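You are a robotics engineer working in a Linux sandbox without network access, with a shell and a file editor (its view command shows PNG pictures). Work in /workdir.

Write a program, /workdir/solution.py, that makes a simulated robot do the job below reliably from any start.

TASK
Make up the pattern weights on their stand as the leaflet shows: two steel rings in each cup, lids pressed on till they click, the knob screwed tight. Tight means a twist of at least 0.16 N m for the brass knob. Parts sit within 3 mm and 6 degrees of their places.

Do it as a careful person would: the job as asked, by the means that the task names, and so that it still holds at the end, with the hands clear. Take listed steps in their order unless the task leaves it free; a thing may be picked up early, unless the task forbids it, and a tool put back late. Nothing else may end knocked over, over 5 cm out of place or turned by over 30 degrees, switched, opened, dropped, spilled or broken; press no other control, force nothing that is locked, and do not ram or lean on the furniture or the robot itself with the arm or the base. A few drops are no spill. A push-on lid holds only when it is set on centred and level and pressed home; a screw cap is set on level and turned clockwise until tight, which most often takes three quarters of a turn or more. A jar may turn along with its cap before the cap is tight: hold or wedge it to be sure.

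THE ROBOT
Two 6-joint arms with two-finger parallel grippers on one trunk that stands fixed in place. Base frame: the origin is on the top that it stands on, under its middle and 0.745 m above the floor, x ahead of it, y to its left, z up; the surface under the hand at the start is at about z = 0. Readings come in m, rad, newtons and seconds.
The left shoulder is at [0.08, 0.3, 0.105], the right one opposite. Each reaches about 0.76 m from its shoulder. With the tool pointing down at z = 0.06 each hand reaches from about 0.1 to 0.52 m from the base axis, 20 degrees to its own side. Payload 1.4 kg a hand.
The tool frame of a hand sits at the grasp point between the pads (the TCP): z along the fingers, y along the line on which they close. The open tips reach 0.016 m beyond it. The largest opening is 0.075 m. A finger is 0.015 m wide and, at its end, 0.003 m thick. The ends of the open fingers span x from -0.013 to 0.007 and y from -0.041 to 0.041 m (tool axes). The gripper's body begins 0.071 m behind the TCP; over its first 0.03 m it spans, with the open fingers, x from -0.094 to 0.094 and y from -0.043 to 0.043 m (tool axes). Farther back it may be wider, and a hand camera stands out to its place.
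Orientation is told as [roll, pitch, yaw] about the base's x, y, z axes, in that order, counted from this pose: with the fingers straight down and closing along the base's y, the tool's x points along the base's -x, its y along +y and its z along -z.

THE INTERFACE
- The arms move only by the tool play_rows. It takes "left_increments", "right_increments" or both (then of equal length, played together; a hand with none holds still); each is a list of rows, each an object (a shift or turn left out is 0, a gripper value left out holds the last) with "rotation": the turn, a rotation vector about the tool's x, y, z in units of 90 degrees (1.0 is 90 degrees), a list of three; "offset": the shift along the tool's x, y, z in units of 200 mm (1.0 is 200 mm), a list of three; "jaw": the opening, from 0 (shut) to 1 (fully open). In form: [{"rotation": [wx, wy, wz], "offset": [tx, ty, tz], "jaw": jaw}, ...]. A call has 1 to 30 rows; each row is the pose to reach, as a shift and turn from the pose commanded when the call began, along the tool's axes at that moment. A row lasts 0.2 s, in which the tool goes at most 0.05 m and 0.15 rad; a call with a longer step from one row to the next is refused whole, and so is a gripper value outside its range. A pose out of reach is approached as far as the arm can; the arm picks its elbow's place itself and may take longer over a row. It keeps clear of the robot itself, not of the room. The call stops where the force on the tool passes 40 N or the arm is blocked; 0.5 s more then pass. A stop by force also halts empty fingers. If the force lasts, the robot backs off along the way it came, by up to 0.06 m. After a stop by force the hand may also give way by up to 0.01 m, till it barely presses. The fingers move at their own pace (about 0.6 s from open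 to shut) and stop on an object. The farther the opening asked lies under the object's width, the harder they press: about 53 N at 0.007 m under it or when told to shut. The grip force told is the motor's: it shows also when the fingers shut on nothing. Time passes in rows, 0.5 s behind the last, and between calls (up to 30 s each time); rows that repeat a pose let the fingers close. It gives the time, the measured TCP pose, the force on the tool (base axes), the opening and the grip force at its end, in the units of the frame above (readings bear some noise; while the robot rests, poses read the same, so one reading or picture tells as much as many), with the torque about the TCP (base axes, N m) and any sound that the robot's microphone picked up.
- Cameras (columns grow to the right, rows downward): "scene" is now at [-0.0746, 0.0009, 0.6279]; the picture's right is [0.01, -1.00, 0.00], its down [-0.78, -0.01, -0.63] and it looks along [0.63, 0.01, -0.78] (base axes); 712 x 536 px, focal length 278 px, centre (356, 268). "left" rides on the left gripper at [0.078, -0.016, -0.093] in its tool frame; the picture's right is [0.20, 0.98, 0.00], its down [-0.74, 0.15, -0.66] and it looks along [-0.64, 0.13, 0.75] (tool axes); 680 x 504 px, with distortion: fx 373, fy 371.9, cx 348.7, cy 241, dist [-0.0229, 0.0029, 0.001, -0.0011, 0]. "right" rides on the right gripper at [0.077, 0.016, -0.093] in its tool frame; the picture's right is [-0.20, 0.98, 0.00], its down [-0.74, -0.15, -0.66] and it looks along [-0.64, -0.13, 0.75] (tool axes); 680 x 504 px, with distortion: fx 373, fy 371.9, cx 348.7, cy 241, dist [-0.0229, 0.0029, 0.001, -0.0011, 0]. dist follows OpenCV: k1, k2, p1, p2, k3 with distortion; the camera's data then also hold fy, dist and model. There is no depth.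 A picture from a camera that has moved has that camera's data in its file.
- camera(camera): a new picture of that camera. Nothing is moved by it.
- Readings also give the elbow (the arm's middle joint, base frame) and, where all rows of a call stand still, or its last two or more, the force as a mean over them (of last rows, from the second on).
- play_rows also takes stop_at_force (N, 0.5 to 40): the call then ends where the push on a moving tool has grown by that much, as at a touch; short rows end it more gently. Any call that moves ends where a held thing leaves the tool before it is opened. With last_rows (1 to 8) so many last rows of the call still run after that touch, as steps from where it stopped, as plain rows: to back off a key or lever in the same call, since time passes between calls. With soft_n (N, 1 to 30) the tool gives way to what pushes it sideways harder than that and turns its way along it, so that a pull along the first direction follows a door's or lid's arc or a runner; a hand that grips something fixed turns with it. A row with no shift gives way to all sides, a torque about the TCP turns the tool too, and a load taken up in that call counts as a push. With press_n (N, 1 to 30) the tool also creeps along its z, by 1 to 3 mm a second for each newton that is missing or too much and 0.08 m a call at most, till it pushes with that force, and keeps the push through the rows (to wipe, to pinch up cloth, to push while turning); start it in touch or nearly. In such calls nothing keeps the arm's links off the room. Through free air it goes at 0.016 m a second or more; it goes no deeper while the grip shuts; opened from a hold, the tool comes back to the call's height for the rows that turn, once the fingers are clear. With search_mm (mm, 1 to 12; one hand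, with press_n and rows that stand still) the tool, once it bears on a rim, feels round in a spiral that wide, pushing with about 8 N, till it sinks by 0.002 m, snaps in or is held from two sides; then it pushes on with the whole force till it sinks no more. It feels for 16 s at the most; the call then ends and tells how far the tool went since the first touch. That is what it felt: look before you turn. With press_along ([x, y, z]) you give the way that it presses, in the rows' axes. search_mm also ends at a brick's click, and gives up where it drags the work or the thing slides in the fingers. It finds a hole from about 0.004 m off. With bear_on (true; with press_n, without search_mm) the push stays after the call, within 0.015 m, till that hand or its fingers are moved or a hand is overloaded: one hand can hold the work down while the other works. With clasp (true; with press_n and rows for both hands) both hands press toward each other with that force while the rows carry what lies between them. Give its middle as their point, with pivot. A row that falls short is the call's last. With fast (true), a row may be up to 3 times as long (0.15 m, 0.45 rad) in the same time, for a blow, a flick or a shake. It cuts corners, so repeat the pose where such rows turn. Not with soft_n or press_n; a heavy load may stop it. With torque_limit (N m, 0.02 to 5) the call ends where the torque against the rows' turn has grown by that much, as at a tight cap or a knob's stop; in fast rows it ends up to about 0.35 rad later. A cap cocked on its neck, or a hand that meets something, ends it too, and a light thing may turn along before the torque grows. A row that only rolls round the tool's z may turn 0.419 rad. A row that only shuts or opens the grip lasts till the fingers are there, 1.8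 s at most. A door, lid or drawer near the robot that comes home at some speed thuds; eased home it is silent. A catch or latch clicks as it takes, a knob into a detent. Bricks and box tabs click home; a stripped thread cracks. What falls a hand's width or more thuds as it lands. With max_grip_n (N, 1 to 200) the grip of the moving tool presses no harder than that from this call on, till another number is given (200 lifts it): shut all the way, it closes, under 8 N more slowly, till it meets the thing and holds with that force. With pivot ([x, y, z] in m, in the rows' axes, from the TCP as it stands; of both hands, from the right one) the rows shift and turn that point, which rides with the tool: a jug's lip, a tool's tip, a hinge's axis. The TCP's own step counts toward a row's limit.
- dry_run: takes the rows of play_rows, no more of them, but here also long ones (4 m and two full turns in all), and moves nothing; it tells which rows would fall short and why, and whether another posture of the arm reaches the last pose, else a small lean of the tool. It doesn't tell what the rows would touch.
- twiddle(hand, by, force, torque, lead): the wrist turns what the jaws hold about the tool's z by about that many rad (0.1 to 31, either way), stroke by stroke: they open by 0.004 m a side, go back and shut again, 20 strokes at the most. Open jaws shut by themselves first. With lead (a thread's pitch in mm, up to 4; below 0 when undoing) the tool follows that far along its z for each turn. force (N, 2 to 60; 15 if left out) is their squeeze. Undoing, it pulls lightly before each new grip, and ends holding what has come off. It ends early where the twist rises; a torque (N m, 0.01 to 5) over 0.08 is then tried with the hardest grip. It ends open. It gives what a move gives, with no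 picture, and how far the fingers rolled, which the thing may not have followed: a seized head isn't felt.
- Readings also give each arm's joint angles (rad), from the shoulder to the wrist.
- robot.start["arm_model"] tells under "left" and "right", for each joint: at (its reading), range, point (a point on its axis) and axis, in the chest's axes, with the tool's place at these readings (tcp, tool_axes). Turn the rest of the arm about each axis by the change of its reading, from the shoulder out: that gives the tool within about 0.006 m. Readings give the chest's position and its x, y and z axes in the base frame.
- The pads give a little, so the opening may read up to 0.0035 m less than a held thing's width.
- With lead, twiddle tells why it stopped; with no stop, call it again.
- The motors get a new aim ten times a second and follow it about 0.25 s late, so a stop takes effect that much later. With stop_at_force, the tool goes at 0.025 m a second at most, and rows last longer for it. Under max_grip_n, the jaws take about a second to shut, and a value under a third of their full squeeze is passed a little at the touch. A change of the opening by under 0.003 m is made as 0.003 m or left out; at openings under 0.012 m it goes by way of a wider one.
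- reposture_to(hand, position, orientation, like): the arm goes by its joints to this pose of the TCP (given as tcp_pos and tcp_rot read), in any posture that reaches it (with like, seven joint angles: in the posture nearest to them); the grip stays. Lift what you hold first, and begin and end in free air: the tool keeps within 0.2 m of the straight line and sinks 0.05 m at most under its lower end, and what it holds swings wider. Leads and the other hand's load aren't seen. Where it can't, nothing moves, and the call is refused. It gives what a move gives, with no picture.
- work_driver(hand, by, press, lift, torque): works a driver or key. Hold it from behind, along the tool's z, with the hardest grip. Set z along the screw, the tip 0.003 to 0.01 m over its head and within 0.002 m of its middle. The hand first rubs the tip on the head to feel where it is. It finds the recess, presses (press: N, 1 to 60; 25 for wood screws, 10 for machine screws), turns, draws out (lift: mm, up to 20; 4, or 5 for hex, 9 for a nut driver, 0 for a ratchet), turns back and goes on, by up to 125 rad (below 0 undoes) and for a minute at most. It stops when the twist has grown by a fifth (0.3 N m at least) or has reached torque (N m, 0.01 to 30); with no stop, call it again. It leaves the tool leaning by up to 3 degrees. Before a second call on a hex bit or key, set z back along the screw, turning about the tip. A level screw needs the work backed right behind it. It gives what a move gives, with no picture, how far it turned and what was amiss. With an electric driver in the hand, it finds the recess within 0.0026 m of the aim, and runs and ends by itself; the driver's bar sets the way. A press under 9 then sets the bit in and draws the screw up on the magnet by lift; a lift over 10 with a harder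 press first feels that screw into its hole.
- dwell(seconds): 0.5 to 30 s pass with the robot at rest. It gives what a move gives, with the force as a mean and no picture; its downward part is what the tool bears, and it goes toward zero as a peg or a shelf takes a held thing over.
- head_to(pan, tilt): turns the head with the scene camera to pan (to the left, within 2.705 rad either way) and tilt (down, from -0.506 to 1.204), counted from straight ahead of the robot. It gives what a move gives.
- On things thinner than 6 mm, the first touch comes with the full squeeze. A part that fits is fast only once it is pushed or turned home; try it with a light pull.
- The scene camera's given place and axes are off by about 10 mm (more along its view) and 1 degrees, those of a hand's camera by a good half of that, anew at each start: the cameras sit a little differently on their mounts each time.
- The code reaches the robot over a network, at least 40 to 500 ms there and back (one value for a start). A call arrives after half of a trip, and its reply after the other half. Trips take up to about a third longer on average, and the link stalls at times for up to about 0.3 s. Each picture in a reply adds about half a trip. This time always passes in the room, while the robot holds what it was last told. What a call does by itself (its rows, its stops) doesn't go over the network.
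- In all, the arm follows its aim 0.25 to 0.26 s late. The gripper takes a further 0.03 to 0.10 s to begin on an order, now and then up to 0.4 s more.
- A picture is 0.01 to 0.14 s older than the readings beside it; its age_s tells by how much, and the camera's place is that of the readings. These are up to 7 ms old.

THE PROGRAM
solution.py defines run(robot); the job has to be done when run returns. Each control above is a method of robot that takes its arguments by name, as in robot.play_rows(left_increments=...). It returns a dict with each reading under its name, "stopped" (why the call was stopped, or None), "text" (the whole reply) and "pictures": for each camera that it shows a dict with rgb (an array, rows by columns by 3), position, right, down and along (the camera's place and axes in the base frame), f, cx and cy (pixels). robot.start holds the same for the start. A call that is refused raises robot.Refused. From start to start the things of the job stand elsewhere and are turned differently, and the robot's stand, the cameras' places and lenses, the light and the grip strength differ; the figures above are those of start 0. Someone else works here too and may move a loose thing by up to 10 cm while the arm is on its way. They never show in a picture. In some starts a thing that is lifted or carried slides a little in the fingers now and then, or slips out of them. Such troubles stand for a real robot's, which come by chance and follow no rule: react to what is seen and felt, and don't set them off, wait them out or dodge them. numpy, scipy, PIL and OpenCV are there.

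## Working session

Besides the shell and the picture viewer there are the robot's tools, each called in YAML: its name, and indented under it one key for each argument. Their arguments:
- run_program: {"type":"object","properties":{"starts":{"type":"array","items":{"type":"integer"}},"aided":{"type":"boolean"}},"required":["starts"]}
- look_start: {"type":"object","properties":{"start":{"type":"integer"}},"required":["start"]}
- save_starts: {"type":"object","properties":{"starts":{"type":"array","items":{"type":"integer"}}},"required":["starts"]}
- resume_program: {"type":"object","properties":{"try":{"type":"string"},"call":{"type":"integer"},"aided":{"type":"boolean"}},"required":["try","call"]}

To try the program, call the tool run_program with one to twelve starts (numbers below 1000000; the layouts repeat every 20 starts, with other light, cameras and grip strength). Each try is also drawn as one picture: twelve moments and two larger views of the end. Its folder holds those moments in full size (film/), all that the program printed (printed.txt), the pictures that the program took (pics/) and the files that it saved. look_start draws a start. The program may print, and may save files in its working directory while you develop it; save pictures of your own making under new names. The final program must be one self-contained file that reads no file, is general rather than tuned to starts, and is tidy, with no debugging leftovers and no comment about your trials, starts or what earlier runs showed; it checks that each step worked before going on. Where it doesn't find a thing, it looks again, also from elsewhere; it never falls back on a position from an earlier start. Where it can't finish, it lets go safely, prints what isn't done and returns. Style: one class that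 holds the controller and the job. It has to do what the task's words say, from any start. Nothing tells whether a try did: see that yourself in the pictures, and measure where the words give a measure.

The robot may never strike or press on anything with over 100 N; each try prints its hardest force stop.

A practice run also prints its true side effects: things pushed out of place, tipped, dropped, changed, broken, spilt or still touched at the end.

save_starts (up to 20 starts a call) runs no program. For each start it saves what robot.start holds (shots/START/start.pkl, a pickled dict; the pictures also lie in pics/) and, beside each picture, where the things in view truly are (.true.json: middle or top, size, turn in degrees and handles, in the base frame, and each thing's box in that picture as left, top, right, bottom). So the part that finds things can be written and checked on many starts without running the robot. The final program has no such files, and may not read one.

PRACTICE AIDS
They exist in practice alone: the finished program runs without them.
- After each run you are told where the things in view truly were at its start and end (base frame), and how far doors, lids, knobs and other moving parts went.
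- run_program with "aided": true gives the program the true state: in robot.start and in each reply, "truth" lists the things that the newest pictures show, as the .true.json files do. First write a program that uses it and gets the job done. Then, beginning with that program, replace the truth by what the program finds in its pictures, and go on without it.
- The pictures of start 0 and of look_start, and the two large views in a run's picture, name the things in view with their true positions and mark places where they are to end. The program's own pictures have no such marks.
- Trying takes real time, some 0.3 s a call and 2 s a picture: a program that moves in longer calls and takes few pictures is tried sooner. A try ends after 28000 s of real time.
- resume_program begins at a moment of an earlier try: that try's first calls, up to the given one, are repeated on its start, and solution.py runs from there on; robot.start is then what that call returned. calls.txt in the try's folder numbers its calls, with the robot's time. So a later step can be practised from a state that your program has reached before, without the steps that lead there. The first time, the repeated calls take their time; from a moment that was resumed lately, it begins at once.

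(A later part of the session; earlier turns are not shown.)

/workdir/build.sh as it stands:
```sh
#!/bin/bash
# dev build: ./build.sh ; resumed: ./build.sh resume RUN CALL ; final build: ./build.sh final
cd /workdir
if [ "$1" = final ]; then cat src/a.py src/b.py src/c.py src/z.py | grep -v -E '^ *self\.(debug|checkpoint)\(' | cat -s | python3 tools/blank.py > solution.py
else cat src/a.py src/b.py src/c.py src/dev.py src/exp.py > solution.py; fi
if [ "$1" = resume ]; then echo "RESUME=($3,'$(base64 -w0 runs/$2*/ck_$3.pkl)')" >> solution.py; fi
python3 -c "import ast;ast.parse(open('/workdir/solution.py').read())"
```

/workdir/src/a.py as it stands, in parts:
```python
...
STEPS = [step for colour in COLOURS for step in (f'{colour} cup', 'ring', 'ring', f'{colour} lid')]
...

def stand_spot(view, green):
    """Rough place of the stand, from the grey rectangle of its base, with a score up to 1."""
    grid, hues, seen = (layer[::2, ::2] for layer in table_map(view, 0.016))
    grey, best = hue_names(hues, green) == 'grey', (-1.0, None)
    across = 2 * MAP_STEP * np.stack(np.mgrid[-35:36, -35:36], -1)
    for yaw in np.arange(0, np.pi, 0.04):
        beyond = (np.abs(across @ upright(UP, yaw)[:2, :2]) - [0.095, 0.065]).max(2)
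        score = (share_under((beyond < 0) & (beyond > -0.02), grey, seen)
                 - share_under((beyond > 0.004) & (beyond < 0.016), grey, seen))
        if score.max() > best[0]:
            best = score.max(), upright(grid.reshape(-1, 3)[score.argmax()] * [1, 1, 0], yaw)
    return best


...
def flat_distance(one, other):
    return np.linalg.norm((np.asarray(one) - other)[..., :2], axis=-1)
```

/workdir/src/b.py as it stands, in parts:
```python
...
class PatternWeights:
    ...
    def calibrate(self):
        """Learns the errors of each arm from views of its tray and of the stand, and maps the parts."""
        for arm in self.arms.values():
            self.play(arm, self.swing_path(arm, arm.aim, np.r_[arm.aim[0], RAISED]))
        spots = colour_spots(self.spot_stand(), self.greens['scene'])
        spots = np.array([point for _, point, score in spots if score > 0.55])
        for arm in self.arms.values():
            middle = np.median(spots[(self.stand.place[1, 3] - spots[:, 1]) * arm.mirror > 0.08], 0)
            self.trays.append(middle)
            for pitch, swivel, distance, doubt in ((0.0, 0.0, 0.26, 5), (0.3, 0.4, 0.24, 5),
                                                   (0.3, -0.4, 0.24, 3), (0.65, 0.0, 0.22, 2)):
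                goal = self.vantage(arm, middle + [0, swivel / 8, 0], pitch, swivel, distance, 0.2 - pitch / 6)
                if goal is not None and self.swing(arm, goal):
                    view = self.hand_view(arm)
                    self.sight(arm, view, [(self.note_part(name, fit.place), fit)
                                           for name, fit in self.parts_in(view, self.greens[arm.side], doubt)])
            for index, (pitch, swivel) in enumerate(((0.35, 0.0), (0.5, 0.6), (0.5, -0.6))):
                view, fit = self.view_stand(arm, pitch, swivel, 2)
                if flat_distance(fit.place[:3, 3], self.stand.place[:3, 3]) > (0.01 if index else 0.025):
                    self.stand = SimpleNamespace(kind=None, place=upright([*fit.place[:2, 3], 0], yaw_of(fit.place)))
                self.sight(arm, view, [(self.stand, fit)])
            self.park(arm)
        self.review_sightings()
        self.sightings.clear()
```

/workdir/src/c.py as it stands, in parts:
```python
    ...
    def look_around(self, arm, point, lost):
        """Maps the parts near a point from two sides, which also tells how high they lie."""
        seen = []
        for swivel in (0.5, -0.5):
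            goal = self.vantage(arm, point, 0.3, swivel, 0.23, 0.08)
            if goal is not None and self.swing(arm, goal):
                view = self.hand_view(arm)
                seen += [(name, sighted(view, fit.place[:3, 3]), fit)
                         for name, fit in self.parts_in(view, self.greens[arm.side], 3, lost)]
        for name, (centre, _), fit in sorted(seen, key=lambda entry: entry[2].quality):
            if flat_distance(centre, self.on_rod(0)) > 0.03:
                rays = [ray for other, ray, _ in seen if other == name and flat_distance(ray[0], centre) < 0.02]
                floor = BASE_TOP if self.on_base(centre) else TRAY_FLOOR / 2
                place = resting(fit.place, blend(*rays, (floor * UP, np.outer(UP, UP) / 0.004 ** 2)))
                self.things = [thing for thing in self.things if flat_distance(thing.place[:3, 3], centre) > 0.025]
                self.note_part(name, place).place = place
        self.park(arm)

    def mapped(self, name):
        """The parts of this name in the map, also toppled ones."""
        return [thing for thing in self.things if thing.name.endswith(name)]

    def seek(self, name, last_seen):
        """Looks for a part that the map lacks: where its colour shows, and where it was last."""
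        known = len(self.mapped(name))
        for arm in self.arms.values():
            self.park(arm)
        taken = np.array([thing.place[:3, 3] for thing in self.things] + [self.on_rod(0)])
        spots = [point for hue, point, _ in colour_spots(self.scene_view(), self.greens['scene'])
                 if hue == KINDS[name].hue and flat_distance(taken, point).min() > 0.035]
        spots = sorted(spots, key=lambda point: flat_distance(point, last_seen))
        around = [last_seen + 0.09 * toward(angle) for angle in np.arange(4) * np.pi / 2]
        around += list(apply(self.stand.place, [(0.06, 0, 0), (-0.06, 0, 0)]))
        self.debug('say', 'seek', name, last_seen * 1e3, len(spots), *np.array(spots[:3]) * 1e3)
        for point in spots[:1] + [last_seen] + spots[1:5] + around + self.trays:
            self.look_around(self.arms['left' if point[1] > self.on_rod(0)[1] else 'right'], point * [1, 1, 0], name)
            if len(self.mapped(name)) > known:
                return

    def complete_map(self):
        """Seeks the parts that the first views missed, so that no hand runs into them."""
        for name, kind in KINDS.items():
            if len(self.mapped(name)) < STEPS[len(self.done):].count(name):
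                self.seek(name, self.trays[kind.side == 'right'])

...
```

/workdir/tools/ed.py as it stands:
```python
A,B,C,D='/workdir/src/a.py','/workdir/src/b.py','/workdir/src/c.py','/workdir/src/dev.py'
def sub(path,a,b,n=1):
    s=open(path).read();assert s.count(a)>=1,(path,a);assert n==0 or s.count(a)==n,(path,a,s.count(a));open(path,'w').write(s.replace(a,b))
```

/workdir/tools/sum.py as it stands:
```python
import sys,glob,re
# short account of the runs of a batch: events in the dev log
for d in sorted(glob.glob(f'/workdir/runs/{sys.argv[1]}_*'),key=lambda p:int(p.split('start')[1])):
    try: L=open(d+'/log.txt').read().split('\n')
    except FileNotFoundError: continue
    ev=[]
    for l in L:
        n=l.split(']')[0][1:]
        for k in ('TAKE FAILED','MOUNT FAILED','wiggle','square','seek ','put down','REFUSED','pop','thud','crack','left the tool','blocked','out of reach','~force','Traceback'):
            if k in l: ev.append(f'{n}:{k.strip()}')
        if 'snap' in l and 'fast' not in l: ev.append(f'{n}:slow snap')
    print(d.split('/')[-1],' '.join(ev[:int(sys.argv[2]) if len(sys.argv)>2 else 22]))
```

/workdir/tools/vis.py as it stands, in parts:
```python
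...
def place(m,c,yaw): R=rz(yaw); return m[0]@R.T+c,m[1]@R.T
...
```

```bash
cd /workdir && python3 - <<'EOF'
import sys; sys.path.insert(0,'tools')
from ed import *
sub(A,'''def stand_spot(view, green):''','''def cluster_middle(points, radius):
    """The middle of the most points that lie within the radius of one of them."""
    near = flat_distance(points[:, None], points) < radius
    return points[near[near.sum(1).argmax()]].mean(0)


def stand_spot(view, green):''')
sub(B,'''            middle = np.median(spots[(self.stand.place[1, 3] - spots[:, 1]) * arm.mirror > 0.08], 0)
''','''            middle = cluster_middle(spots[(self.stand.place[1, 3] - spots[:, 1]) * arm.mirror > 0.08][:8], 0.18)
''')
sub(C,'''flat_distance(thing.place[:3, 3], centre) > 0.025]''','''flat_distance(thing.place[:3, 3], centre) > 0.03]''')
sub(C,'''        known = len(self.mapped(name))
''','''        enough = min(len(self.mapped(name)) + 1, self.needed(name))
''')
sub(C,'''            if len(self.mapped(name)) > known:
''','''            if len(self.mapped(name)) >= enough:
''')
sub(C,'''    def seek(self, name, last_seen):''','''    def needed(self, name):
        return STEPS[len(self.done):].count(name)

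    def seek(self, name, last_seen):''')
sub(C,'''            if len(self.mapped(name)) < STEPS[len(self.done):].count(name):''','''            if len(self.mapped(name)) < self.needed(name):''')
EOF
./build.sh; grep -n "def seek" -A3 src/dev.py; for s in 175 180 195; do echo == $s; grep -n -E "FAILED|left the tool|seek" -B2 -A3 runs/069_start$s/log.txt | cut -c1-220 | head -40; done
```

```text
== 175
77-[116]   placed [ 316.2 -282.1    6.9] minus true [-2.8 -1.1]
78-[117]   grip lag (fwd,left,up) [-1.6 -0.1 -0.1] tip z 6.8 [-1.2, 0.2, 1.5]
79:[119]   ! play_rows {} stopped in row 5 (right hand): the held thing left the tool; the commanded pose is now the measured one []
80:[119]    TAKE FAILED 0.0
81:[123]    seek ring [ 316.2 -282.1    6.9] 25 [ 318. -270.   16.] [ 124. -342.   16.] [ 146. -400.   16.]
82-[125]  parts ring:0.88 ring:0.87 ring:1.00 ring:0.93 knob:0.98
83-[127]  parts ring:0.88 ring:0.94 ring:0.91 pincushion:1.00 knob:0.88
84-[128]    fetch ring right [ 294.6 -213.8    4.4] 0.7 11
--
143-[236]   placed [ 359.5 -113.6    5.7] minus true [-2.5 -0.6]
144-[237]   grip lag (fwd,left,up) [-1.6  0.2  0.2] tip z 5.9 [-0.7, -1.4, 1.5]
145:[240]   ! play_rows {} stopped in row 5 (right hand): the held thing left the tool; the commanded pose is now the measured one []
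146-[240]   ~play right 22 from [ 59.8 -16.2 221.6  35.1 161.6  -3.3] to [ 90.6  40.1 111.9  86.9 161.3  -4.3] off [-30.8 -62.   84.3 -14.6  -2.5   3.2]
147:[240]    MOUNT FAILED None 0.0 [('stand', 378, 81, 83, -93.0, 0), ('ring', 378, 82, 32, -55.0, 0), ('cup', 378, 82, 37, -94.0, 0), ('ring', 378, 82, 40, -29.0, 0), ('lid', 378, 82, 52, -154.0, 0), ('cup', 378, 82, 72
148:[243]    seek ring [ 337.3 -120.   141.3] 25 [ 350. -106.   16.] [338.  24.  16.] [440.  18.  16.]
149-[245]  parts ring:0.91 ring:0.95 ring:0.77
150-[247]  parts ring:0.86 ring:0.88 ring:0.94 ring:0.90 pincushion:0.91
151-[248]    fetch ring right [ 340.9 -116.     4.8] 0.7 33
== 180
162-[282]    fetch wooden lid left [401.1 283.7   5. ] 0.7 -11
163-[286]   hover wooden lid q 0.14 [-11.6   9.1   1.5] blend [-7.7  8.5 -2.1]
164:[286]    TAKE FAILED 0.07
165:[289]    seek wooden lid [401.1 283.7   5. ] 1 [390. 294.  16.]
166-[292]  parts purple cup:0.99 wooden lid:0.97
167-[294]  parts wooden lid:0.96 purple lid:0.98
168-[295]    fetch wooden lid left [372.8 296.7   6.6] 0.7 -10
== 195
41-[46]    fetch white cup left [296.6 275.    5. ] 0.85 -61
42-[50]   hover white cup q 0.19 [16.5 13.2 -3.7] blend [13.3 13.5 -0.2]
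43:[50]    TAKE FAILED 0.07
44:[54]    seek white cup [296.6 275.    5. ] 21 [296. 290.  16.] [318. 168.  16.] [412. 164.  16.]
45-[57]  parts white cup:0.99 purple cup:0.99 white lid:0.97 wooden cup:0.93 purple lid:1.00
46-[59]  parts wooden cup:0.98 purple cup:0.96 white cup:0.97 purple lid:1.00 wooden lid:0.94 white lid:0.93
47-[60]    fetch white cup left [321.5 293.    5. ] 0.85 -1
--
143-[241]   placed [ 294.7 -212.6    7.1] minus true [-0.3 -0.6]
144-[242]   grip lag (fwd,left,up) [-1.9  0.6 -0.8] tip z 6.2 [-0.5, -0.5, 0.3]
145:[245]   ! play_rows {} stopped in row 5 (right hand): the held thing left the tool; the commanded pose is now the measured one []
146-[245]   ~play right 16 from [ 51.1 -58.4 247.8  52.  178.   16. ] to [ 90.9  40.5 111.2  87.5 161.6  -4.3] off [-30.3 -75.8 104.9 -27.2  12.5  15.2]
147:[245]    MOUNT FAILED None 0.001 [('stand', 378, 81, 83, -93.0, 0), ('ring', 378, 82, 32, -54.0, 0), ('cup', 378, 82, 37, -153.0, 0), ('ring', 378, 81, 40, -24.0, 0), ('lid', 378, 82, 52, -152.0, 0), ('cup', 379, 81,
148:[248]    seek ring [ 332.9 -147.2  123.2] 21 [ 292. -174.   16.] [308.  20.  16.] [404.  14.  16.]
149-[250]  parts ring:0.88 ring:0.86 ring:0.94 pincushion:0.89(418,-314,12 t0) ring:0.89
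150-[252]  parts ring:0.87 ring:0.95 ring:0.98 ring:0.95 knob:0.88
151-[253]    fetch ring right [ 312.  -183.     5.6] 0.7 25
```

run_program:
  starts: [188,154,172,173,176,177,179,183,194,187]
  aided: true

```text
start 188: the program ran to its end; ended at 1817 s after 587 calls; force stops 0; side effects: none; picture: runs/070_start188/film.png
truly, at the start (base frame, m): weight stand middle [0.388, 0.019, 0.083], turned -105.0 degrees; weight cup middle [0.343, 0.237, 0.018], turned -79.0 degrees; steel ring middle [0.298, -0.173, 0.009], turned -92.0 degrees; steel ring middle [0.393, -0.176, 0.009], turned -92.0 degrees; weight cup middle [0.307, 0.417, 0.018], turned -79.0 degrees; steel ring middle [0.295, -0.244, 0.009], turned -92.0 degrees; steel ring middle [0.39, -0.248, 0.009], turned -92.0 degrees; weight cup middle [0.325, 0.327, 0.018], turned -79.0 degrees; steel ring middle [0.292, -0.316, 0.009], turned -92.0 degrees; steel ring middle [0.387, -0.32, 0.009], turned -92.0 degrees; ring pincushion middle [0.385, -0.389, 0.018], turned -92.0 degrees; weight lid middle [0.423, 0.347, 0.012], turned -79.0 degrees; weight lid middle [0.441, 0.256, 0.012], turned -79.0 degrees; weight lid middle [0.405, 0.437, 0.012], turned -79.0 degrees; brass knob middle [0.29, -0.385, 0.015], turned -92.0 degrees; cup tray middle [0.374, 0.337, 0.007], turned -79.0 degrees
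truly, at the end (base frame, m): weight stand middle [0.388, 0.019, 0.083], turned -105.0 degrees; weight cup middle [0.388, 0.02, 0.037], turned -105.0 degrees; weight cup middle [0.387, 0.019, 0.072], turned -104.0 degrees; weight cup middle [0.388, 0.019, 0.106], turned -104.0 degrees; ring pincushion middle [0.388, 0.019, 0.14], turned -24.0 degrees; weight lid middle [0.388, 0.02, 0.052], turned -105.0 degrees; weight lid middle [0.387, 0.019, 0.086], turned -103.0 degrees; weight lid middle [0.388, 0.019, 0.121], turned -105.0 degrees; brass knob middle [0.388, 0.019, 0.165], turned -19.0 degrees; cup tray middle [0.374, 0.337, 0.007], turned -79.0 degrees; ring tray middle [0.344, -0.279, 0.007], turned -92.0 degrees

start 154: the program ran to its end; ended at 1517 s after 586 calls; force stops 0; side effects: none; picture: runs/070_start154/film.png
truly, at the start (base frame, m): weight stand middle [0.328, -0.024, 0.083], turned -74.0 degrees; weight cup middle [0.258, 0.169, 0.018], turned -93.0 degrees; steel ring middle [0.274, -0.22, 0.009], turned -94.0 degrees; steel ring middle [0.369, -0.226, 0.009], turned -94.0 degrees; weight cup middle [0.266, 0.353, 0.018], turned -93.0 degrees; steel ring middle [0.27, -0.292, 0.009], turned -94.0 degrees; steel ring middle [0.365, -0.298, 0.009], turned -94.0 degrees; weight cup middle [0.262, 0.261, 0.018], turned -93.0 degrees; steel ring middle [0.265, -0.364, 0.009], turned -94.0 degrees; steel ring middle [0.36, -0.37, 0.009], turned -94.0 degrees; ring pincushion middle [0.356, -0.438, 0.018], turned -94.0 degrees; weight lid middle [0.362, 0.256, 0.012], turned -93.0 degrees; weight lid middle [0.358, 0.164, 0.012], turned -93.0 degrees; weight lid middle [0.366, 0.348, 0.012], turned -93.0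 degrees; ring tray middle [0.318, -0.328, 0.007], turned -94.0 degrees; cup tray middle [0.312, 0.258, 0.007], turned -93.0 degrees
truly, at the end (base frame, m): weight stand middle [0.328, -0.024, 0.083], turned -74.0 degrees; weight cup middle [0.327, -0.024, 0.037], turned -134.0 degrees; weight cup middle [0.327, -0.023, 0.072], turned 166.0 degrees; weight cup middle [0.327, -0.024, 0.106], turned -74.0 degrees; ring pincushion middle [0.328, -0.023, 0.14], turned -23.0 degrees; weight lid middle [0.327, -0.024, 0.052], turned -135.0 degrees; weight lid middle [0.327, -0.023, 0.086], turned -135.0 degrees; weight lid middle [0.327, -0.024, 0.121], turned -134.0 degrees; brass knob middle [0.328, -0.024, 0.165], turned 4.0 degrees; ring tray middle [0.318, -0.328, 0.007], turned -94.0 degrees; cup tray middle [0.312, 0.258, 0.007], turned -93.0 degrees

start 172: the program ran to its end; ended at 1865 s after 645 calls; force stops 0; side effects: none; picture: runs/070_start172/film.png
truly, at the start (base frame, m): weight stand middle [0.338, 0.108, 0.083], turned -90.0 degrees; weight cup middle [0.322, 0.354, 0.018], turned -98.0 degrees; steel ring middle [0.281, -0.051, 0.009], turned -90.0 degrees; steel ring middle [0.376, -0.052, 0.009], turned -90.0 degrees; steel ring middle [0.281, -0.123, 0.009], turned -90.0 degrees; steel ring middle [0.376, -0.124, 0.009], turned -90.0 degrees; weight cup middle [0.335, 0.445, 0.018], turned -98.0 degrees; steel ring middle [0.28, -0.195, 0.009], turned -90.0 degrees; steel ring middle [0.375, -0.196, 0.009], turned -90.0 degrees; ring pincushion middle [0.375, -0.265, 0.018], turned -90.0 degrees; weight lid middle [0.434, 0.431, 0.012], turned -98.0 degrees; weight lid middle [0.421, 0.34, 0.012],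 turned -98.0 degrees; weight lid middle [0.447, 0.522, 0.012], turned -98.0 degrees; brass knob middle [0.28, -0.264, 0.015], turned -90.0 degrees; cup tray middle [0.384, 0.438, 0.007], turned -98.0 degrees; ring tray middle [0.331, -0.157, 0.007], turned -90.0 degrees
truly, at the end (base frame, m): weight stand middle [0.338, 0.108, 0.083], turned -90.0 degrees; weight cup middle [0.337, 0.109, 0.037], turned -154.0 degrees; weight cup middle [0.338, 0.108, 0.072], turned 146.0 degrees; weight cup middle [0.338, 0.108, 0.108], turned 146.0 degrees; ring pincushion middle [0.338, 0.108, 0.142], turned -11.0 degrees; weight lid middle [0.337, 0.109, 0.052], turned 146.0 degrees; weight lid middle [0.338, 0.108, 0.087], turned -154.0 degrees; weight lid middle [0.338, 0.108, 0.123], turned 145.0 degrees; brass knob middle [0.338, 0.108, 0.165], turned -23.0 degrees; cup tray middle [0.384, 0.438, 0.007], turned -98.0 degrees; ring tray middle [0.331, -0.156, 0.007], turned -90.0 degrees

start 173: the program ran to its end; ended at 1751 s after 610 calls; force stops 0; side effects: none; picture: runs/070_start173/film.png
truly, at the start (base frame, m): weight stand middle [0.341, 0.146, 0.083], turned -94.0 degrees; weight cup middle [0.302, 0.33, 0.018], turned -93.0 degrees; steel ring middle [0.32, -0.053, 0.009], turned -101.0 degrees; steel ring middle [0.414, -0.071, 0.009], turned -101.0 degrees; steel ring middle [0.307, -0.124, 0.009], turned -101.0 degrees; steel ring middle [0.4, -0.142, 0.009], turned -101.0 degrees; weight cup middle [0.307, 0.422, 0.018], turned -93.0 degrees; steel ring middle [0.293, -0.195, 0.009], turned -101.0 degrees; steel ring middle [0.387, -0.212, 0.009], turned -101.0 degrees; ring pincushion middle [0.374, -0.28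, 0.018], turned -101.0 degrees; weight lid middle [0.407, 0.417, 0.012], turned -93.0 degrees; weight lid middle [0.402, 0.325, 0.012], turned -93.0 degrees; weight lid middle [0.411, 0.509, 0.012], turned -93.0 degrees; brass knob middle [0.281, -0.262, 0.015], turned -101.0 degrees; cup tray middle [0.357, 0.419, 0.007], turned -93.0 degrees; ring tray middle [0.35, -0.166, 0.007], turned -101.0 degrees
truly, at the end (base frame, m): weight stand middle [0.341, 0.146, 0.083], turned -94.0 degrees; weight cup middle [0.342, 0.146, 0.037], turned -154.0 degrees; weight cup middle [0.342, 0.146, 0.072], turned -154.0 degrees; weight cup middle [0.341, 0.146, 0.106], turned -154.0 degrees; ring pincushion middle [0.342, 0.146, 0.14], turned -45.0 degrees; weight lid middle [0.342, 0.146, 0.052], turned -154.0 degrees; weight lid middle [0.342, 0.146, 0.086], turned -94.0 degrees; weight lid middle [0.341, 0.146, 0.121], turned -154.0 degrees; brass knob middle [0.341, 0.146, 0.165], turned -41.0 degrees; cup tray middle [0.357, 0.419, 0.007], turned -93.0 degrees; ring tray middle [0.35, -0.166, 0.007], turned -101.0 degrees

start 176: the program ran to its end; ended at 1649 s after 621 calls; force stops 0; side effects: none; picture: runs/070_start176/film.png
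truly, at the start (base frame, m): weight stand middle [0.392, -0.048, 0.083], turned -92.0 degrees; weight cup middle [0.277, 0.17, 0.018], turned -107.0 degrees; steel ring middle [0.321, -0.227, 0.009], turned -97.0 degrees; steel ring middle [0.416, -0.239, 0.009], turned -97.0 degrees; weight cup middle [0.331, 0.345, 0.018], turned -107.0 degrees; steel ring middle [0.313, -0.299, 0.009], turned -97.0 degrees; steel ring middle [0.407, -0.31, 0.009], turned -97.0 degrees; weight cup middle [0.304, 0.257, 0.018], turned -107.0 degrees; steel ring middle [0.304, -0.37, 0.009], turned -97.0 degrees; steel ring middle [0.398, -0.382, 0.009], turned -97.0 degrees; ring pincushion middle [0.39, -0.45, 0.018], turned -97.0 degrees; weight lid middle [0.4, 0.228, 0.012], turned -107.0 degrees; weight lid middle [0.373, 0.14, 0.012], turned -107.0 degrees; weight lid middle [0.427, 0.316, 0.012], turned -107.0 degrees; brass knob middle [0.295, -0.439, 0.015], turned -97.0 degrees; cup tray middle [0.352, 0.243, 0.007], turned -107.0 degrees
truly, at the end (base frame, m): weight stand middle [0.392, -0.049, 0.083], turned -92.0 degrees; weight cup middle [0.393, -0.048, 0.037], turned -152.0 degrees; weight cup middle [0.392, -0.048, 0.072], turned -152.0 degrees; weight cup middle [0.392, -0.049, 0.106], turned 148.0 degrees; ring pincushion middle [0.393, -0.048, 0.14], turned -36.0 degrees; weight lid middle [0.393, -0.048, 0.052], turned -152.0 degrees; weight lid middle [0.392, -0.048, 0.086], turned -153.0 degrees; weight lid middle [0.392, -0.049, 0.121], turned -152.0 degrees; brass knob middle [0.392, -0.049, 0.165], turned -29.0 degrees; ring tray middle [0.358, -0.338, 0.007], turned -97.0 degrees; cup tray middle [0.352, 0.243, 0.007], turned -107.0 degrees

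start 177: the program ran to its end; ended at 1528 s after 558 calls; force stops 0; side effects: none; picture: runs/070_start177/film.png
truly, at the start (base frame, m): weight stand middle [0.338, 0.038, 0.083], turned -100.0 degrees; weight cup middle [0.267, 0.246, 0.018], turned -81.0 degrees; steel ring middle [0.271, -0.152, 0.009], turned -97.0 degrees; steel ring middle [0.366, -0.164, 0.009], turned -97.0 degrees; steel ring middle [0.263, -0.224, 0.009], turned -97.0 degrees; steel ring middle [0.357, -0.235, 0.009], turned -97.0 degrees; weight cup middle [0.252, 0.337, 0.018], turned -81.0 degrees; steel ring middle [0.254, -0.295, 0.009], turned -97.0 degrees; steel ring middle [0.348, -0.307, 0.009], turned -97.0 degrees; ring pincushion middle [0.34, -0.375, 0.018], turned -97.0 degrees; weight lid middle [0.35, 0.353, 0.012], turned -81.0 degrees; weight lid middle [0.366, 0.262, 0.012], turned -81.0 degrees; weight lid middle [0.335, 0.444, 0.012], turned -81.0 degrees; brass knob middle [0.246, -0.364, 0.015], turned -97.0 degrees; cup tray middle [0.301, 0.345, 0.007], turned -81.0 degrees; ring tray middle [0.308, -0.263, 0.007], turned -97.0 degrees
truly, at the end (base frame, m): weight stand middle [0.338, 0.038, 0.083], turned -100.0 degrees; weight cup middle [0.337, 0.038, 0.037], turned 140.0 degrees; weight cup middle [0.337, 0.038, 0.072], turned 141.0 degrees; weight cup middle [0.338, 0.038, 0.106], turned 140.0 degrees; ring pincushion middle [0.338, 0.038, 0.14], turned -30.0 degrees; weight lid middle [0.337, 0.038, 0.052], turned -160.0 degrees; weight lid middle [0.337, 0.038, 0.086], turned -159.0 degrees; weight lid middle [0.338, 0.038, 0.121], turned -160.0 degrees; brass knob middle [0.338, 0.038, 0.165], turned 11.0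 degrees; cup tray middle [0.301, 0.345, 0.007], turned -81.0 degrees; ring tray middle [0.309, -0.263, 0.007], turned -97.0 degrees

start 179: the program ran to its end; ended at 1590 s after 605 calls; force stops 0; side effects: none; picture: runs/070_start179/film.png
truly, at the start (base frame, m): weight stand middle [0.383, -0.03, 0.083], turned -113.0 degrees; weight cup middle [0.324, 0.202, 0.018], turned -91.0 degrees; steel ring middle [0.294, -0.205, 0.009], turned -90.0 degrees; steel ring middle [0.389, -0.205, 0.009], turned -90.0 degrees; weight cup middle [0.326, 0.386, 0.018], turned -91.0 degrees; steel ring middle [0.294, -0.277, 0.009], turned -90.0 degrees; steel ring middle [0.389, -0.277, 0.009], turned -90.0 degrees; weight cup middle [0.325, 0.294, 0.018], turned -91.0 degrees; steel ring middle [0.295, -0.349, 0.009], turned -90.0 degrees; steel ring middle [0.39, -0.349, 0.009], turned -90.0 degrees; ring pincushion middle [0.39, -0.418, 0.018], turned -90.0 degrees; weight lid middle [0.425, 0.293, 0.012], turned -91.0 degrees; weight lid middle [0.424, 0.201, 0.012], turned -91.0 degrees; weight lid middle [0.426, 0.385, 0.012], turned -91.0 degrees; cup tray middle [0.375, 0.293, 0.007], turned -91.0 degrees; ring tray middle [0.345, -0.31, 0.007], turned -90.0 degrees
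truly, at the end (base frame, m): weight stand middle [0.383, -0.03, 0.083], turned -113.0 degrees; weight cup middle [0.383, -0.03, 0.037], turned -53.0 degrees; weight cup middle [0.383, -0.03, 0.072], turned -113.0 degrees; weight cup middle [0.383, -0.031, 0.106], turned -113.0 degrees; ring pincushion middle [0.382, -0.031, 0.14], turned -30.0 degrees; weight lid middle [0.383, -0.03, 0.052], turned -113.0 degrees; weight lid middle [0.383, -0.03, 0.086], turned -113.0 degrees; weight lid middle [0.383, -0.031, 0.121], turned -113.0 degrees; brass knob middle [0.383, -0.03, 0.165], turned -24.0 degrees; ring tray middle [0.345, -0.31, 0.007], turned -90.0 degrees; cup tray middle [0.375, 0.293, 0.007], turned -91.0 degrees

start 183: the program ran to its end; ended at 1652 s after 602 calls; force stops 0; side effects: none; picture: runs/070_start183/film.png
truly, at the start (base frame, m): weight stand middle [0.288, -0.018, 0.083], turned -95.0 degrees; weight cup middle [0.26, 0.169, 0.018], turned -91.0 degrees; steel ring middle [0.263, -0.229, 0.009], turned -86.0 degrees; steel ring middle [0.357, -0.222, 0.009], turned -86.0 degrees; weight cup middle [0.264, 0.353, 0.018], turned -91.0 degrees; steel ring middle [0.268, -0.301, 0.009], turned -86.0 degrees; steel ring middle [0.363, -0.293, 0.009], turned -86.0 degrees; weight cup middle [0.262, 0.261, 0.018], turned -91.0 degrees; steel ring middle [0.274, -0.372, 0.009], turned -86.0 degrees; steel ring middle [0.368, -0.365, 0.009], turned -86.0 degrees; ring pincushion middle [0.374, -0.434, 0.018], turned -86.0 degrees; weight lid middle [0.362, 0.258, 0.012], turned -91.0 degrees; weight lid middle [0.36, 0.166, 0.012], turned -91.0 degrees; weight lid middle [0.364, 0.35, 0.012], turned -91.0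 degrees; ring tray middle [0.32, -0.33, 0.007], turned -86.0 degrees; cup tray middle [0.312, 0.26, 0.007], turned -91.0 degrees
truly, at the end (base frame, m): weight stand middle [0.288, -0.018, 0.083], turned -95.0 degrees; weight cup middle [0.288, -0.018, 0.037], turned -155.0 degrees; weight cup middle [0.288, -0.018, 0.072], turned 145.0 degrees; weight cup middle [0.288, -0.018, 0.106], turned -94.0 degrees; ring pincushion middle [0.287, -0.019, 0.14], turned -11.0 degrees; weight lid middle [0.288, -0.018, 0.052], turned -155.0 degrees; weight lid middle [0.288, -0.018, 0.086], turned -154.0 degrees; weight lid middle [0.288, -0.018, 0.121], turned -154.0 degrees; brass knob middle [0.288, -0.018, 0.165], turned -2.0 degrees; ring tray middle [0.321, -0.33, 0.007], turned -86.0 degrees; cup tray middle [0.312, 0.26, 0.007], turned -91.0 degrees

start 194: the program ran to its end; ended at 1707 s after 559 calls; force stops 0; side effects: none; picture: runs/070_start194/film.png
truly, at the start (base frame, m): weight stand middle [0.328, -0.024, 0.083], turned -74.0 degrees; weight cup middle [0.258, 0.169, 0.018], turned -93.0 degrees; steel ring middle [0.274, -0.22, 0.009], turned -94.0 degrees; steel ring middle [0.369, -0.226, 0.009], turned -94.0 degrees; weight cup middle [0.266, 0.353, 0.018], turned -93.0 degrees; steel ring middle [0.27, -0.292, 0.009], turned -94.0 degrees; steel ring middle [0.365, -0.298, 0.009], turned -94.0 degrees; weight cup middle [0.262, 0.261, 0.018], turned -93.0 degrees; steel ring middle [0.265, -0.364, 0.009], turned -94.0 degrees; steel ring middle [0.36, -0.37, 0.009], turned -94.0 degrees; ring pincushion middle [0.356, -0.438, 0.018], turned -94.0 degrees; weight lid middle [0.362, 0.256, 0.012], turned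 -93.0 degrees; weight lid middle [0.358, 0.164, 0.012], turned -93.0 degrees; weight lid middle [0.366, 0.348, 0.012], turned -93.0 degrees; ring tray middle [0.318, -0.328, 0.007], turned -94.0 degrees; cup tray middle [0.312, 0.258, 0.007], turned -93.0 degrees
truly, at the end (base frame, m): weight stand middle [0.328, -0.024, 0.083], turned -74.0 degrees; weight cup middle [0.327, -0.024, 0.037], turned -133.0 degrees; weight cup middle [0.328, -0.024, 0.072], turned 167.0 degrees; weight cup middle [0.328, -0.024, 0.106], turned -74.0 degrees; ring pincushion middle [0.328, -0.024, 0.14], turned -23.0 degrees; weight lid middle [0.327, -0.024, 0.052], turned -132.0 degrees; weight lid middle [0.328, -0.024, 0.086], turned -134.0 degrees; weight lid middle [0.328, -0.024, 0.121], turned -134.0 degrees; brass knob middle [0.328, -0.024, 0.165], turned 4.0 degrees; ring tray middle [0.318, -0.328, 0.007], turned -94.0 degrees; cup tray middle [0.312, 0.258, 0.007], turned -93.0 degrees

start 187: the program ran to its end; ended at 1487 s after 554 calls; force stops 0; side effects: none; picture: runs/070_start187/film.png
truly, at the start (base frame, m): weight stand middle [0.36, -0.006, 0.083], turned -84.0 degrees; weight cup middle [0.289, 0.191, 0.018], turned -93.0 degrees; steel ring middle [0.3, -0.196, 0.009], turned -89.0 degrees; steel ring middle [0.395, -0.194, 0.009], turned -89.0 degrees; weight cup middle [0.299, 0.375, 0.018], turned -93.0 degrees; steel ring middle [0.301, -0.268, 0.009], turned -89.0 degrees; steel ring middle [0.396, -0.266, 0.009], turned -89.0 degrees; weight cup middle [0.294, 0.283, 0.018], turned -93.0 degrees; steel ring middle [0.303, -0.34, 0.009], turned -89.0 degrees; steel ring middle [0.398, -0.338, 0.009],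 turned -89.0 degrees; ring pincushion middle [0.399, -0.407, 0.018], turned -89.0 degrees; weight lid middle [0.394, 0.277, 0.012], turned -93.0 degrees; weight lid middle [0.389, 0.185, 0.012], turned -93.0 degrees; weight lid middle [0.399, 0.369, 0.012], turned -93.0 degrees; brass knob middle [0.304, -0.409, 0.015], turned -89.0 degrees; cup tray middle [0.344, 0.28, 0.007], turned -93.0 degrees
truly, at the end (base frame, m): weight stand middle [0.36, -0.006, 0.083], turned -84.0 degrees; weight cup middle [0.36, -0.005, 0.037], turned -143.0 degrees; weight cup middle [0.36, -0.005, 0.072], turned 157.0 degrees; weight cup middle [0.36, -0.006, 0.106], turned -85.0 degrees; ring pincushion middle [0.359, -0.006, 0.14], turned -28.0 degrees; weight lid middle [0.36, -0.005, 0.052], turned -143.0 degrees; weight lid middle [0.36, -0.005, 0.086], turned -143.0 degrees; weight lid middle [0.36, -0.006, 0.121], turned -145.0 degrees; brass knob middle [0.36, -0.006, 0.165], turned -21.0 degrees; cup tray middle [0.344, 0.28, 0.007], turned -93.0 degrees; ring tray middle [0.352, -0.299, 0.007], turned -89.0 degrees
```

```bash
cd /workdir; python3 tools/sum.py 070; grep -n -E "press|touch|heard|snap|pop|inspect|knob|friction|square" runs/070_start172/log.txt | cut -c1-260 | head -120
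```

```text
070_start154 
070_start172 164:wiggle 205:wiggle 224:left the tool 224:TAKE FAILED 228:seek 328:wiggle 338:square 354:slow snap 384:wiggle 490:square 510:slow snap 633:pop 634:slow snap
070_start173 185:blocked 210:wiggle 313:wiggle
070_start176 67:wiggle 81:TAKE FAILED 85:seek 114:wiggle 511:wiggle
070_start177 16:out of reach 551:left the tool
070_start179 60:put down 352:wiggle 459:square
070_start183 245:TAKE FAILED 249:seek 522:~force
070_start187 
070_start188 
070_start194 
14:[26]  parts ring:0.92 ring:0.96 ring:0.93 ring:0.88 ring:0.90 pincushion:0.98 knob:0.79
18:[32]  parts ring:0.92 ring:0.96 ring:0.90 ring:0.95 ring:0.93 pincushion:0.93 knob:0.96
20:[34]  parts ring:0.88 ring:0.95 ring:0.95 ring:0.77 ring:0.72 knob:0.90 ring:0.98 pincushion:0.88
37:[44]   map knob [ 279.7 -267.8] [-0.3 -3.8] 29.9
55:[71]   inspect q 0.89/149 [ 0.6 -0.7  2.6] yaw 0.3 tilt 0.5 [('stand', 338, 108, 83, -90.0, 0)] [('stand', 338, 108, 83, -90.0, 0), ('cup', 338, 108, 37, -149.0, 0)]
71:[104]   inspect q 0.96/152 [-0.9  1.4  0.6] yaw 0.1 tilt 0.6 [('stand', 338, 108, 83, -90.0, 0)] [('stand', 338, 108, 83, -90.0, 0), ('ring', 337, 108, 32, -81.0, 0), ('cup', 337, 109, 37, -150.0, 0)]
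72:[104]   inspect q 1.00/17 [-1.4  1.2  0.3] yaw -0.0 tilt 0.1 [('stand', 338, 108, 83, -90.0, 0)] [('stand', 338, 108, 83, -90.0, 0), ('ring', 337, 108, 32, -81.0, 0), ('cup', 337, 109, 37, -150.0, 0)]
88:[137]   inspect q 0.94/133 [-1.2  1.3  0.7] yaw -0.1 tilt 0.5 [('stand', 338, 108, 83, -90.0, 0)] [('ring', 337, 108, 32, -81.0, 0), ('cup', 337, 109, 37, -150.0, 0), ('ring', 337, 108, 40, -76.0, 0)]
89:[137]   inspect q 0.95/22 [-1.1  1.2  0.6] yaw -0.2 tilt 0.3 [('stand', 338, 108, 83, -90.0, 0)] [('ring', 337, 108, 32, -81.0, 0), ('cup', 337, 109, 37, -150.0, 0), ('ring', 337, 108, 40, -76.0, 0)]
107:[173]   inspect q 0.78/96 [-0.2 -0.5  3.5] yaw -0.6 tilt 0.4 [('stand', 338, 108, 83, -90.0, 0)] [('cup', 337, 109, 37, -150.0, 0), ('ring', 337, 108, 40, -76.0, 0), ('lid', 337, 108, 53, 150.0, 0)]
108:[173]   press right 0.92 0.9763740826943049
110:[179]   touch [ 0.7  0.9 13.6] [0.4, 1.0, -0.1]
111:[180]   ! play_rows {'fast': True} None ['heard: snap']
112:[180]   touch [ 1.7 -1.5  7.7] [-1.1, -1.3, -0.7]
129:[214]   inspect q 0.99/155 [ 1.  -0.5  2.4] yaw 0.5 tilt 0.5 [('stand', 338, 108, 83, -90.0, 0)] [('ring', 337, 108, 40, -76.0, 0), ('lid', 337, 108, 52, 150.0, 0), ('cup', 338, 108, 72, 151.0, 0)]
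140:[231]  parts ring:0.92 pincushion:0.93 ring:0.90 ring:0.91 ring:0.79 knob:0.73
141:[233]  parts ring:0.88 ring:0.94 ring:0.94 pincushion:0.92 ring:0.96 knob:0.97
156:[267]   inspect q 0.98/155 [0.9 0.6 0.6] yaw 0.8 tilt 0.4 [('stand', 338, 108, 83, -90.0, 0)] [('lid', 337, 108, 52, 150.0, 0), ('ring', 338, 108, 67, -73.0, 0), ('cup', 338, 108, 72, 151.0, 0)]
157:[267]   inspect q 1.00/19 [-0.2  0.2  1.5] yaw 0.6 tilt 0.1 [('stand', 338, 108, 83, -90.0, 0)] [('lid', 337, 108, 52, 150.0, 0), ('ring', 338, 108, 67, -73.0, 0), ('cup', 338, 108, 72, 151.0, 0)]
173:[302]   inspect q 0.97/148 [0.7 0.8 0.6] yaw 1.1 tilt 0.4 [('stand', 338, 108, 83, -90.0, 0)] [('ring', 338, 108, 67, -73.0, 0), ('cup', 338, 108, 72, 151.0, 0), ('ring', 339, 108, 75, -64.0, 0)]
174:[302]   inspect q 1.00/27 [0.4 0.2 1.7] yaw 0.9 tilt 0.4 [('stand', 338, 108, 83, -90.0, 0)] [('ring', 338, 108, 67, -73.0, 0), ('cup', 338, 108, 72, 151.0, 0), ('ring', 339, 108, 75, -64.0, 0)]
191:[337]   inspect q 0.89/94 [0.7 0.1 5.2] yaw 0.3 tilt 1.1 [('stand', 338, 108, 83, -90.0, 0)] [('cup', 338, 108, 72, 151.0, 0), ('ring', 339, 108, 75, -64.0, 0), ('lid', 339, 108, 88, -149.0, 0)]
192:[338]    square left 0.85 -59.96122056269835
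194:[349]   inspect q 0.87/94 [ 0.5 -0.4  5. ] yaw 0.1 tilt 1.1 [('stand', 338, 108, 83, -90.0, 0)] [('cup', 338, 108, 72, 151.0, 0), ('ring', 338, 108, 75, -64.0, 0), ('lid', 338, 108, 88, -149.0, 0)]
195:[349]   press right 0.6 0.9763740826943049
196:[354]   ! play_rows {} None ['heard: snap']
198:[356]   touch [-1.6 -2.7  7.9] [0.9, -0.7, -0.2]
199:[357]   touch [2.1 2.2 5.1] [-0.7, -1.7, -0.6]
216:[393]   inspect q 0.99/154 [ 1.5 -0.9  3.9] yaw 0.3 tilt 0.7 [('stand', 338, 108, 83, -90.0, 0)] [('ring', 339, 108, 75, -64.0, 0), ('lid', 338, 108, 88, -149.0, 0), ('cup', 338, 108, 108, 150.0, 0)]
232:[424]   inspect q 0.95/147 [ 2.3 -0.5  2. ] yaw 0.6 tilt 0.5 [('stand', 338, 108, 83, -90.0, 0)] [('lid', 338, 108, 87, -149.0, 0), ('ring', 338, 108, 102, -20.0, 0), ('cup', 338, 108, 108, 151.0, 0)]
233:[424]   inspect q 1.00/18 [ 1.2 -1.2  1.5] yaw 0.0 tilt 0.3 [('stand', 338, 108, 83, -90.0, 0)] [('lid', 338, 108, 87, -149.0, 0), ('ring', 338, 108, 102, -20.0, 0), ('cup', 338, 108, 108, 151.0, 0)]
249:[455]   inspect q 0.97/136 [1.2 0.1 2.7] yaw 1.0 tilt 0.6 [('stand', 338, 108, 83, -90.0, 0)] [('ring', 338, 108, 102, -20.0, 0), ('cup', 338, 108, 108, 151.0, 0), ('ring', 338, 108, 110, -100.0, 0)]
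250:[455]   inspect q 0.91/22 [ 0.2 -0.1  1.3] yaw -0.1 tilt 0.0 [('stand', 338, 108, 83, -90.0, 0)] [('ring', 338, 108, 102, -20.0, 0), ('cup', 338, 108, 108, 151.0, 0), ('ring', 338, 108, 110, -100.0, 0)]
267:[489]   inspect q 0.76/119 [ 1.  -0.2  5.8] yaw 0.4 tilt 0.8 [('stand', 338, 108, 83, -90.0, 0)] [('cup', 338, 108, 108, 151.0, 0), ('ring', 338, 108, 110, -100.0, 0), ('lid', 338, 108, 123, 151.0, 0)]
268:[490]    square left 0.7 -59.96122056269835
270:[502]   inspect q 0.77/120 [ 0.9 -0.2  5.5] yaw 0.5 tilt 0.8 [('stand', 338, 108, 83, -90.0, 0)] [('cup', 338, 108, 108, 151.0, 0), ('ring', 338, 108, 110, -100.0, 0), ('lid', 338, 108, 123, 151.0, 0)]
271:[502]   press right 0.6 0.9763740826943049
272:[510]   ! play_rows {} None ['heard: snap']
274:[510]   touch [ 0.9 -0.9  8.5] [-0.8, -0.2, -0.6]
275:[511]   touch [1.6 3.9 4.7] [0.1, 0.5, 0.4]
291:[544]   inspect q 0.89/83 [ 0.3 -0.4  6.1] yaw 0.0 tilt 0.5 [('stand', 338, 108, 83, -90.0, 0)] [('ring', 338, 108, 110, -100.0, 0), ('lid', 338, 108, 123, 151.0, 0), ('pincushion', 338, 108, 143, -41.0, 0)]
293:[544]    fetch knob right [ 277.6 -266.9    6. ] 0.7 -10
294:[548]   hover knob q 0.81 [ 1.  -1.8 -2.7] blend [-0.5 -1.  -0.1]
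296:[553]   hover knob q 0.91 [ 1.1 -0.5  0.5] blend [ 0.7 -0.3  0.6]
302:[565]   aim [-1.8  1.9  8.7] bias [ 2.2 -2.   1.9] in_hand [ 6.2  0.8 19.8] true [('stand', 338, 108, 83, -90.0, 0)] [('knob', 335, 109, 184, -25.0, 2)]
309:[576] checkpoint knob started 1610.4
329:[616] checkpoint knob run down 1789.5
330:[621]    friction [ 5.  2. -1.  0.]
336:[633]   ! play_rows {'fast': True} None ['heard: pop']
338:[634]   ! play_rows {} None ['heard: snap']
342:[645] checkpoint knob 1865.3
```

```bash
cd /workdir && cat tools/sum.py; grep -n "def _touch" -A6 src/dev.py; grep -n "touch" src/dev.py; sed -n 191,200p runs/070_start172/log.txt | cut -c1-200; sed -n '/^3[45][0-9]/p' runs/070_start172/calls.txt | cut -c1-150 | head -20
```

```text
import sys,glob,re
# short account of the runs of a batch: events in the dev log
for d in sorted(glob.glob(f'/workdir/runs/{sys.argv[1]}_*'),key=lambda p:int(p.split('start')[1])):
    try: L=open(d+'/log.txt').read().split('\n')
    except FileNotFoundError: continue
    ev=[]
    for l in L:
        n=l.split(']')[0][1:]
        for k in ('TAKE FAILED','MOUNT FAILED','wiggle','square','seek ','put down','REFUSED','pop','thud','crack','left the tool','blocked','out of reach','~force','Traceback'):
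            if k in l: ev.append(f'{n}:{k.strip()}')
        if 'snap' in l and 'fast' not in l: ev.append(f'{n}:slow snap')
    print(d.split('/')[-1],' '.join(ev[:int(sys.argv[2]) if len(sys.argv)>2 else 22]))
81:    if what=='touch': s.say('  touch',(apply(s.tool(a[0]),FINGERTIP)-s.on_rod(a[1]))*1e3,s.reply[a[0].side+'_force'])
[337]   inspect q 0.89/94 [0.7 0.1 5.2] yaw 0.3 tilt 1.1 [('stand', 338, 108, 83, -90.0, 0)] [('cup', 338, 108, 72, 151.0, 0), ('ring', 339, 108, 75, -64.0, 0), ('lid', 339, 108, 88, -149.0, 0)]
[338]    square left 0.85 -59.96122056269835
[343]   settle 2 [ 0.2  1.2 -1.4]
[349]   inspect q 0.87/94 [ 0.5 -0.4  5. ] yaw 0.1 tilt 1.1 [('stand', 338, 108, 83, -90.0, 0)] [('cup', 338, 108, 72, 151.0, 0), ('ring', 338, 108, 75, -64.0, 0), ('lid', 338, 108, 88, -149.0, 0)]
[349]   press right 0.6 0.9763740826943049
[354]   ! play_rows {} None ['heard: snap']
[356]   settle 3 [-1.4 -2.4 -4. ]
[356]   touch [-1.6 -2.7  7.9] [0.9, -0.7, -0.2]
[357]   touch [2.1 2.2 5.1] [-0.7, -1.7, -0.6]
[359] checkpoint wooden lid 1003.5
340 940.1 s play_rows
341 944.2 s play_rows
342 948.9 s play_rows
343 953.6 s play_rows
344 954.9 s play_rows
345 956.5 s play_rows
346 958.4 s play_rows
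347 963.7 s play_rows
348 968.3 s play_rows
349 968.5 s camera
350 973.6 s play_rows
351 980.3 s play_rows
352 981.9 s play_rows
353 983.8 s play_rows
354 988.5 s play_rows
355 993.2 s play_rows
356 998.0 s play_rows
357 1000.3 s play_rows
358 1001.6 s play_rows
359 1003.5 s play_rows
```

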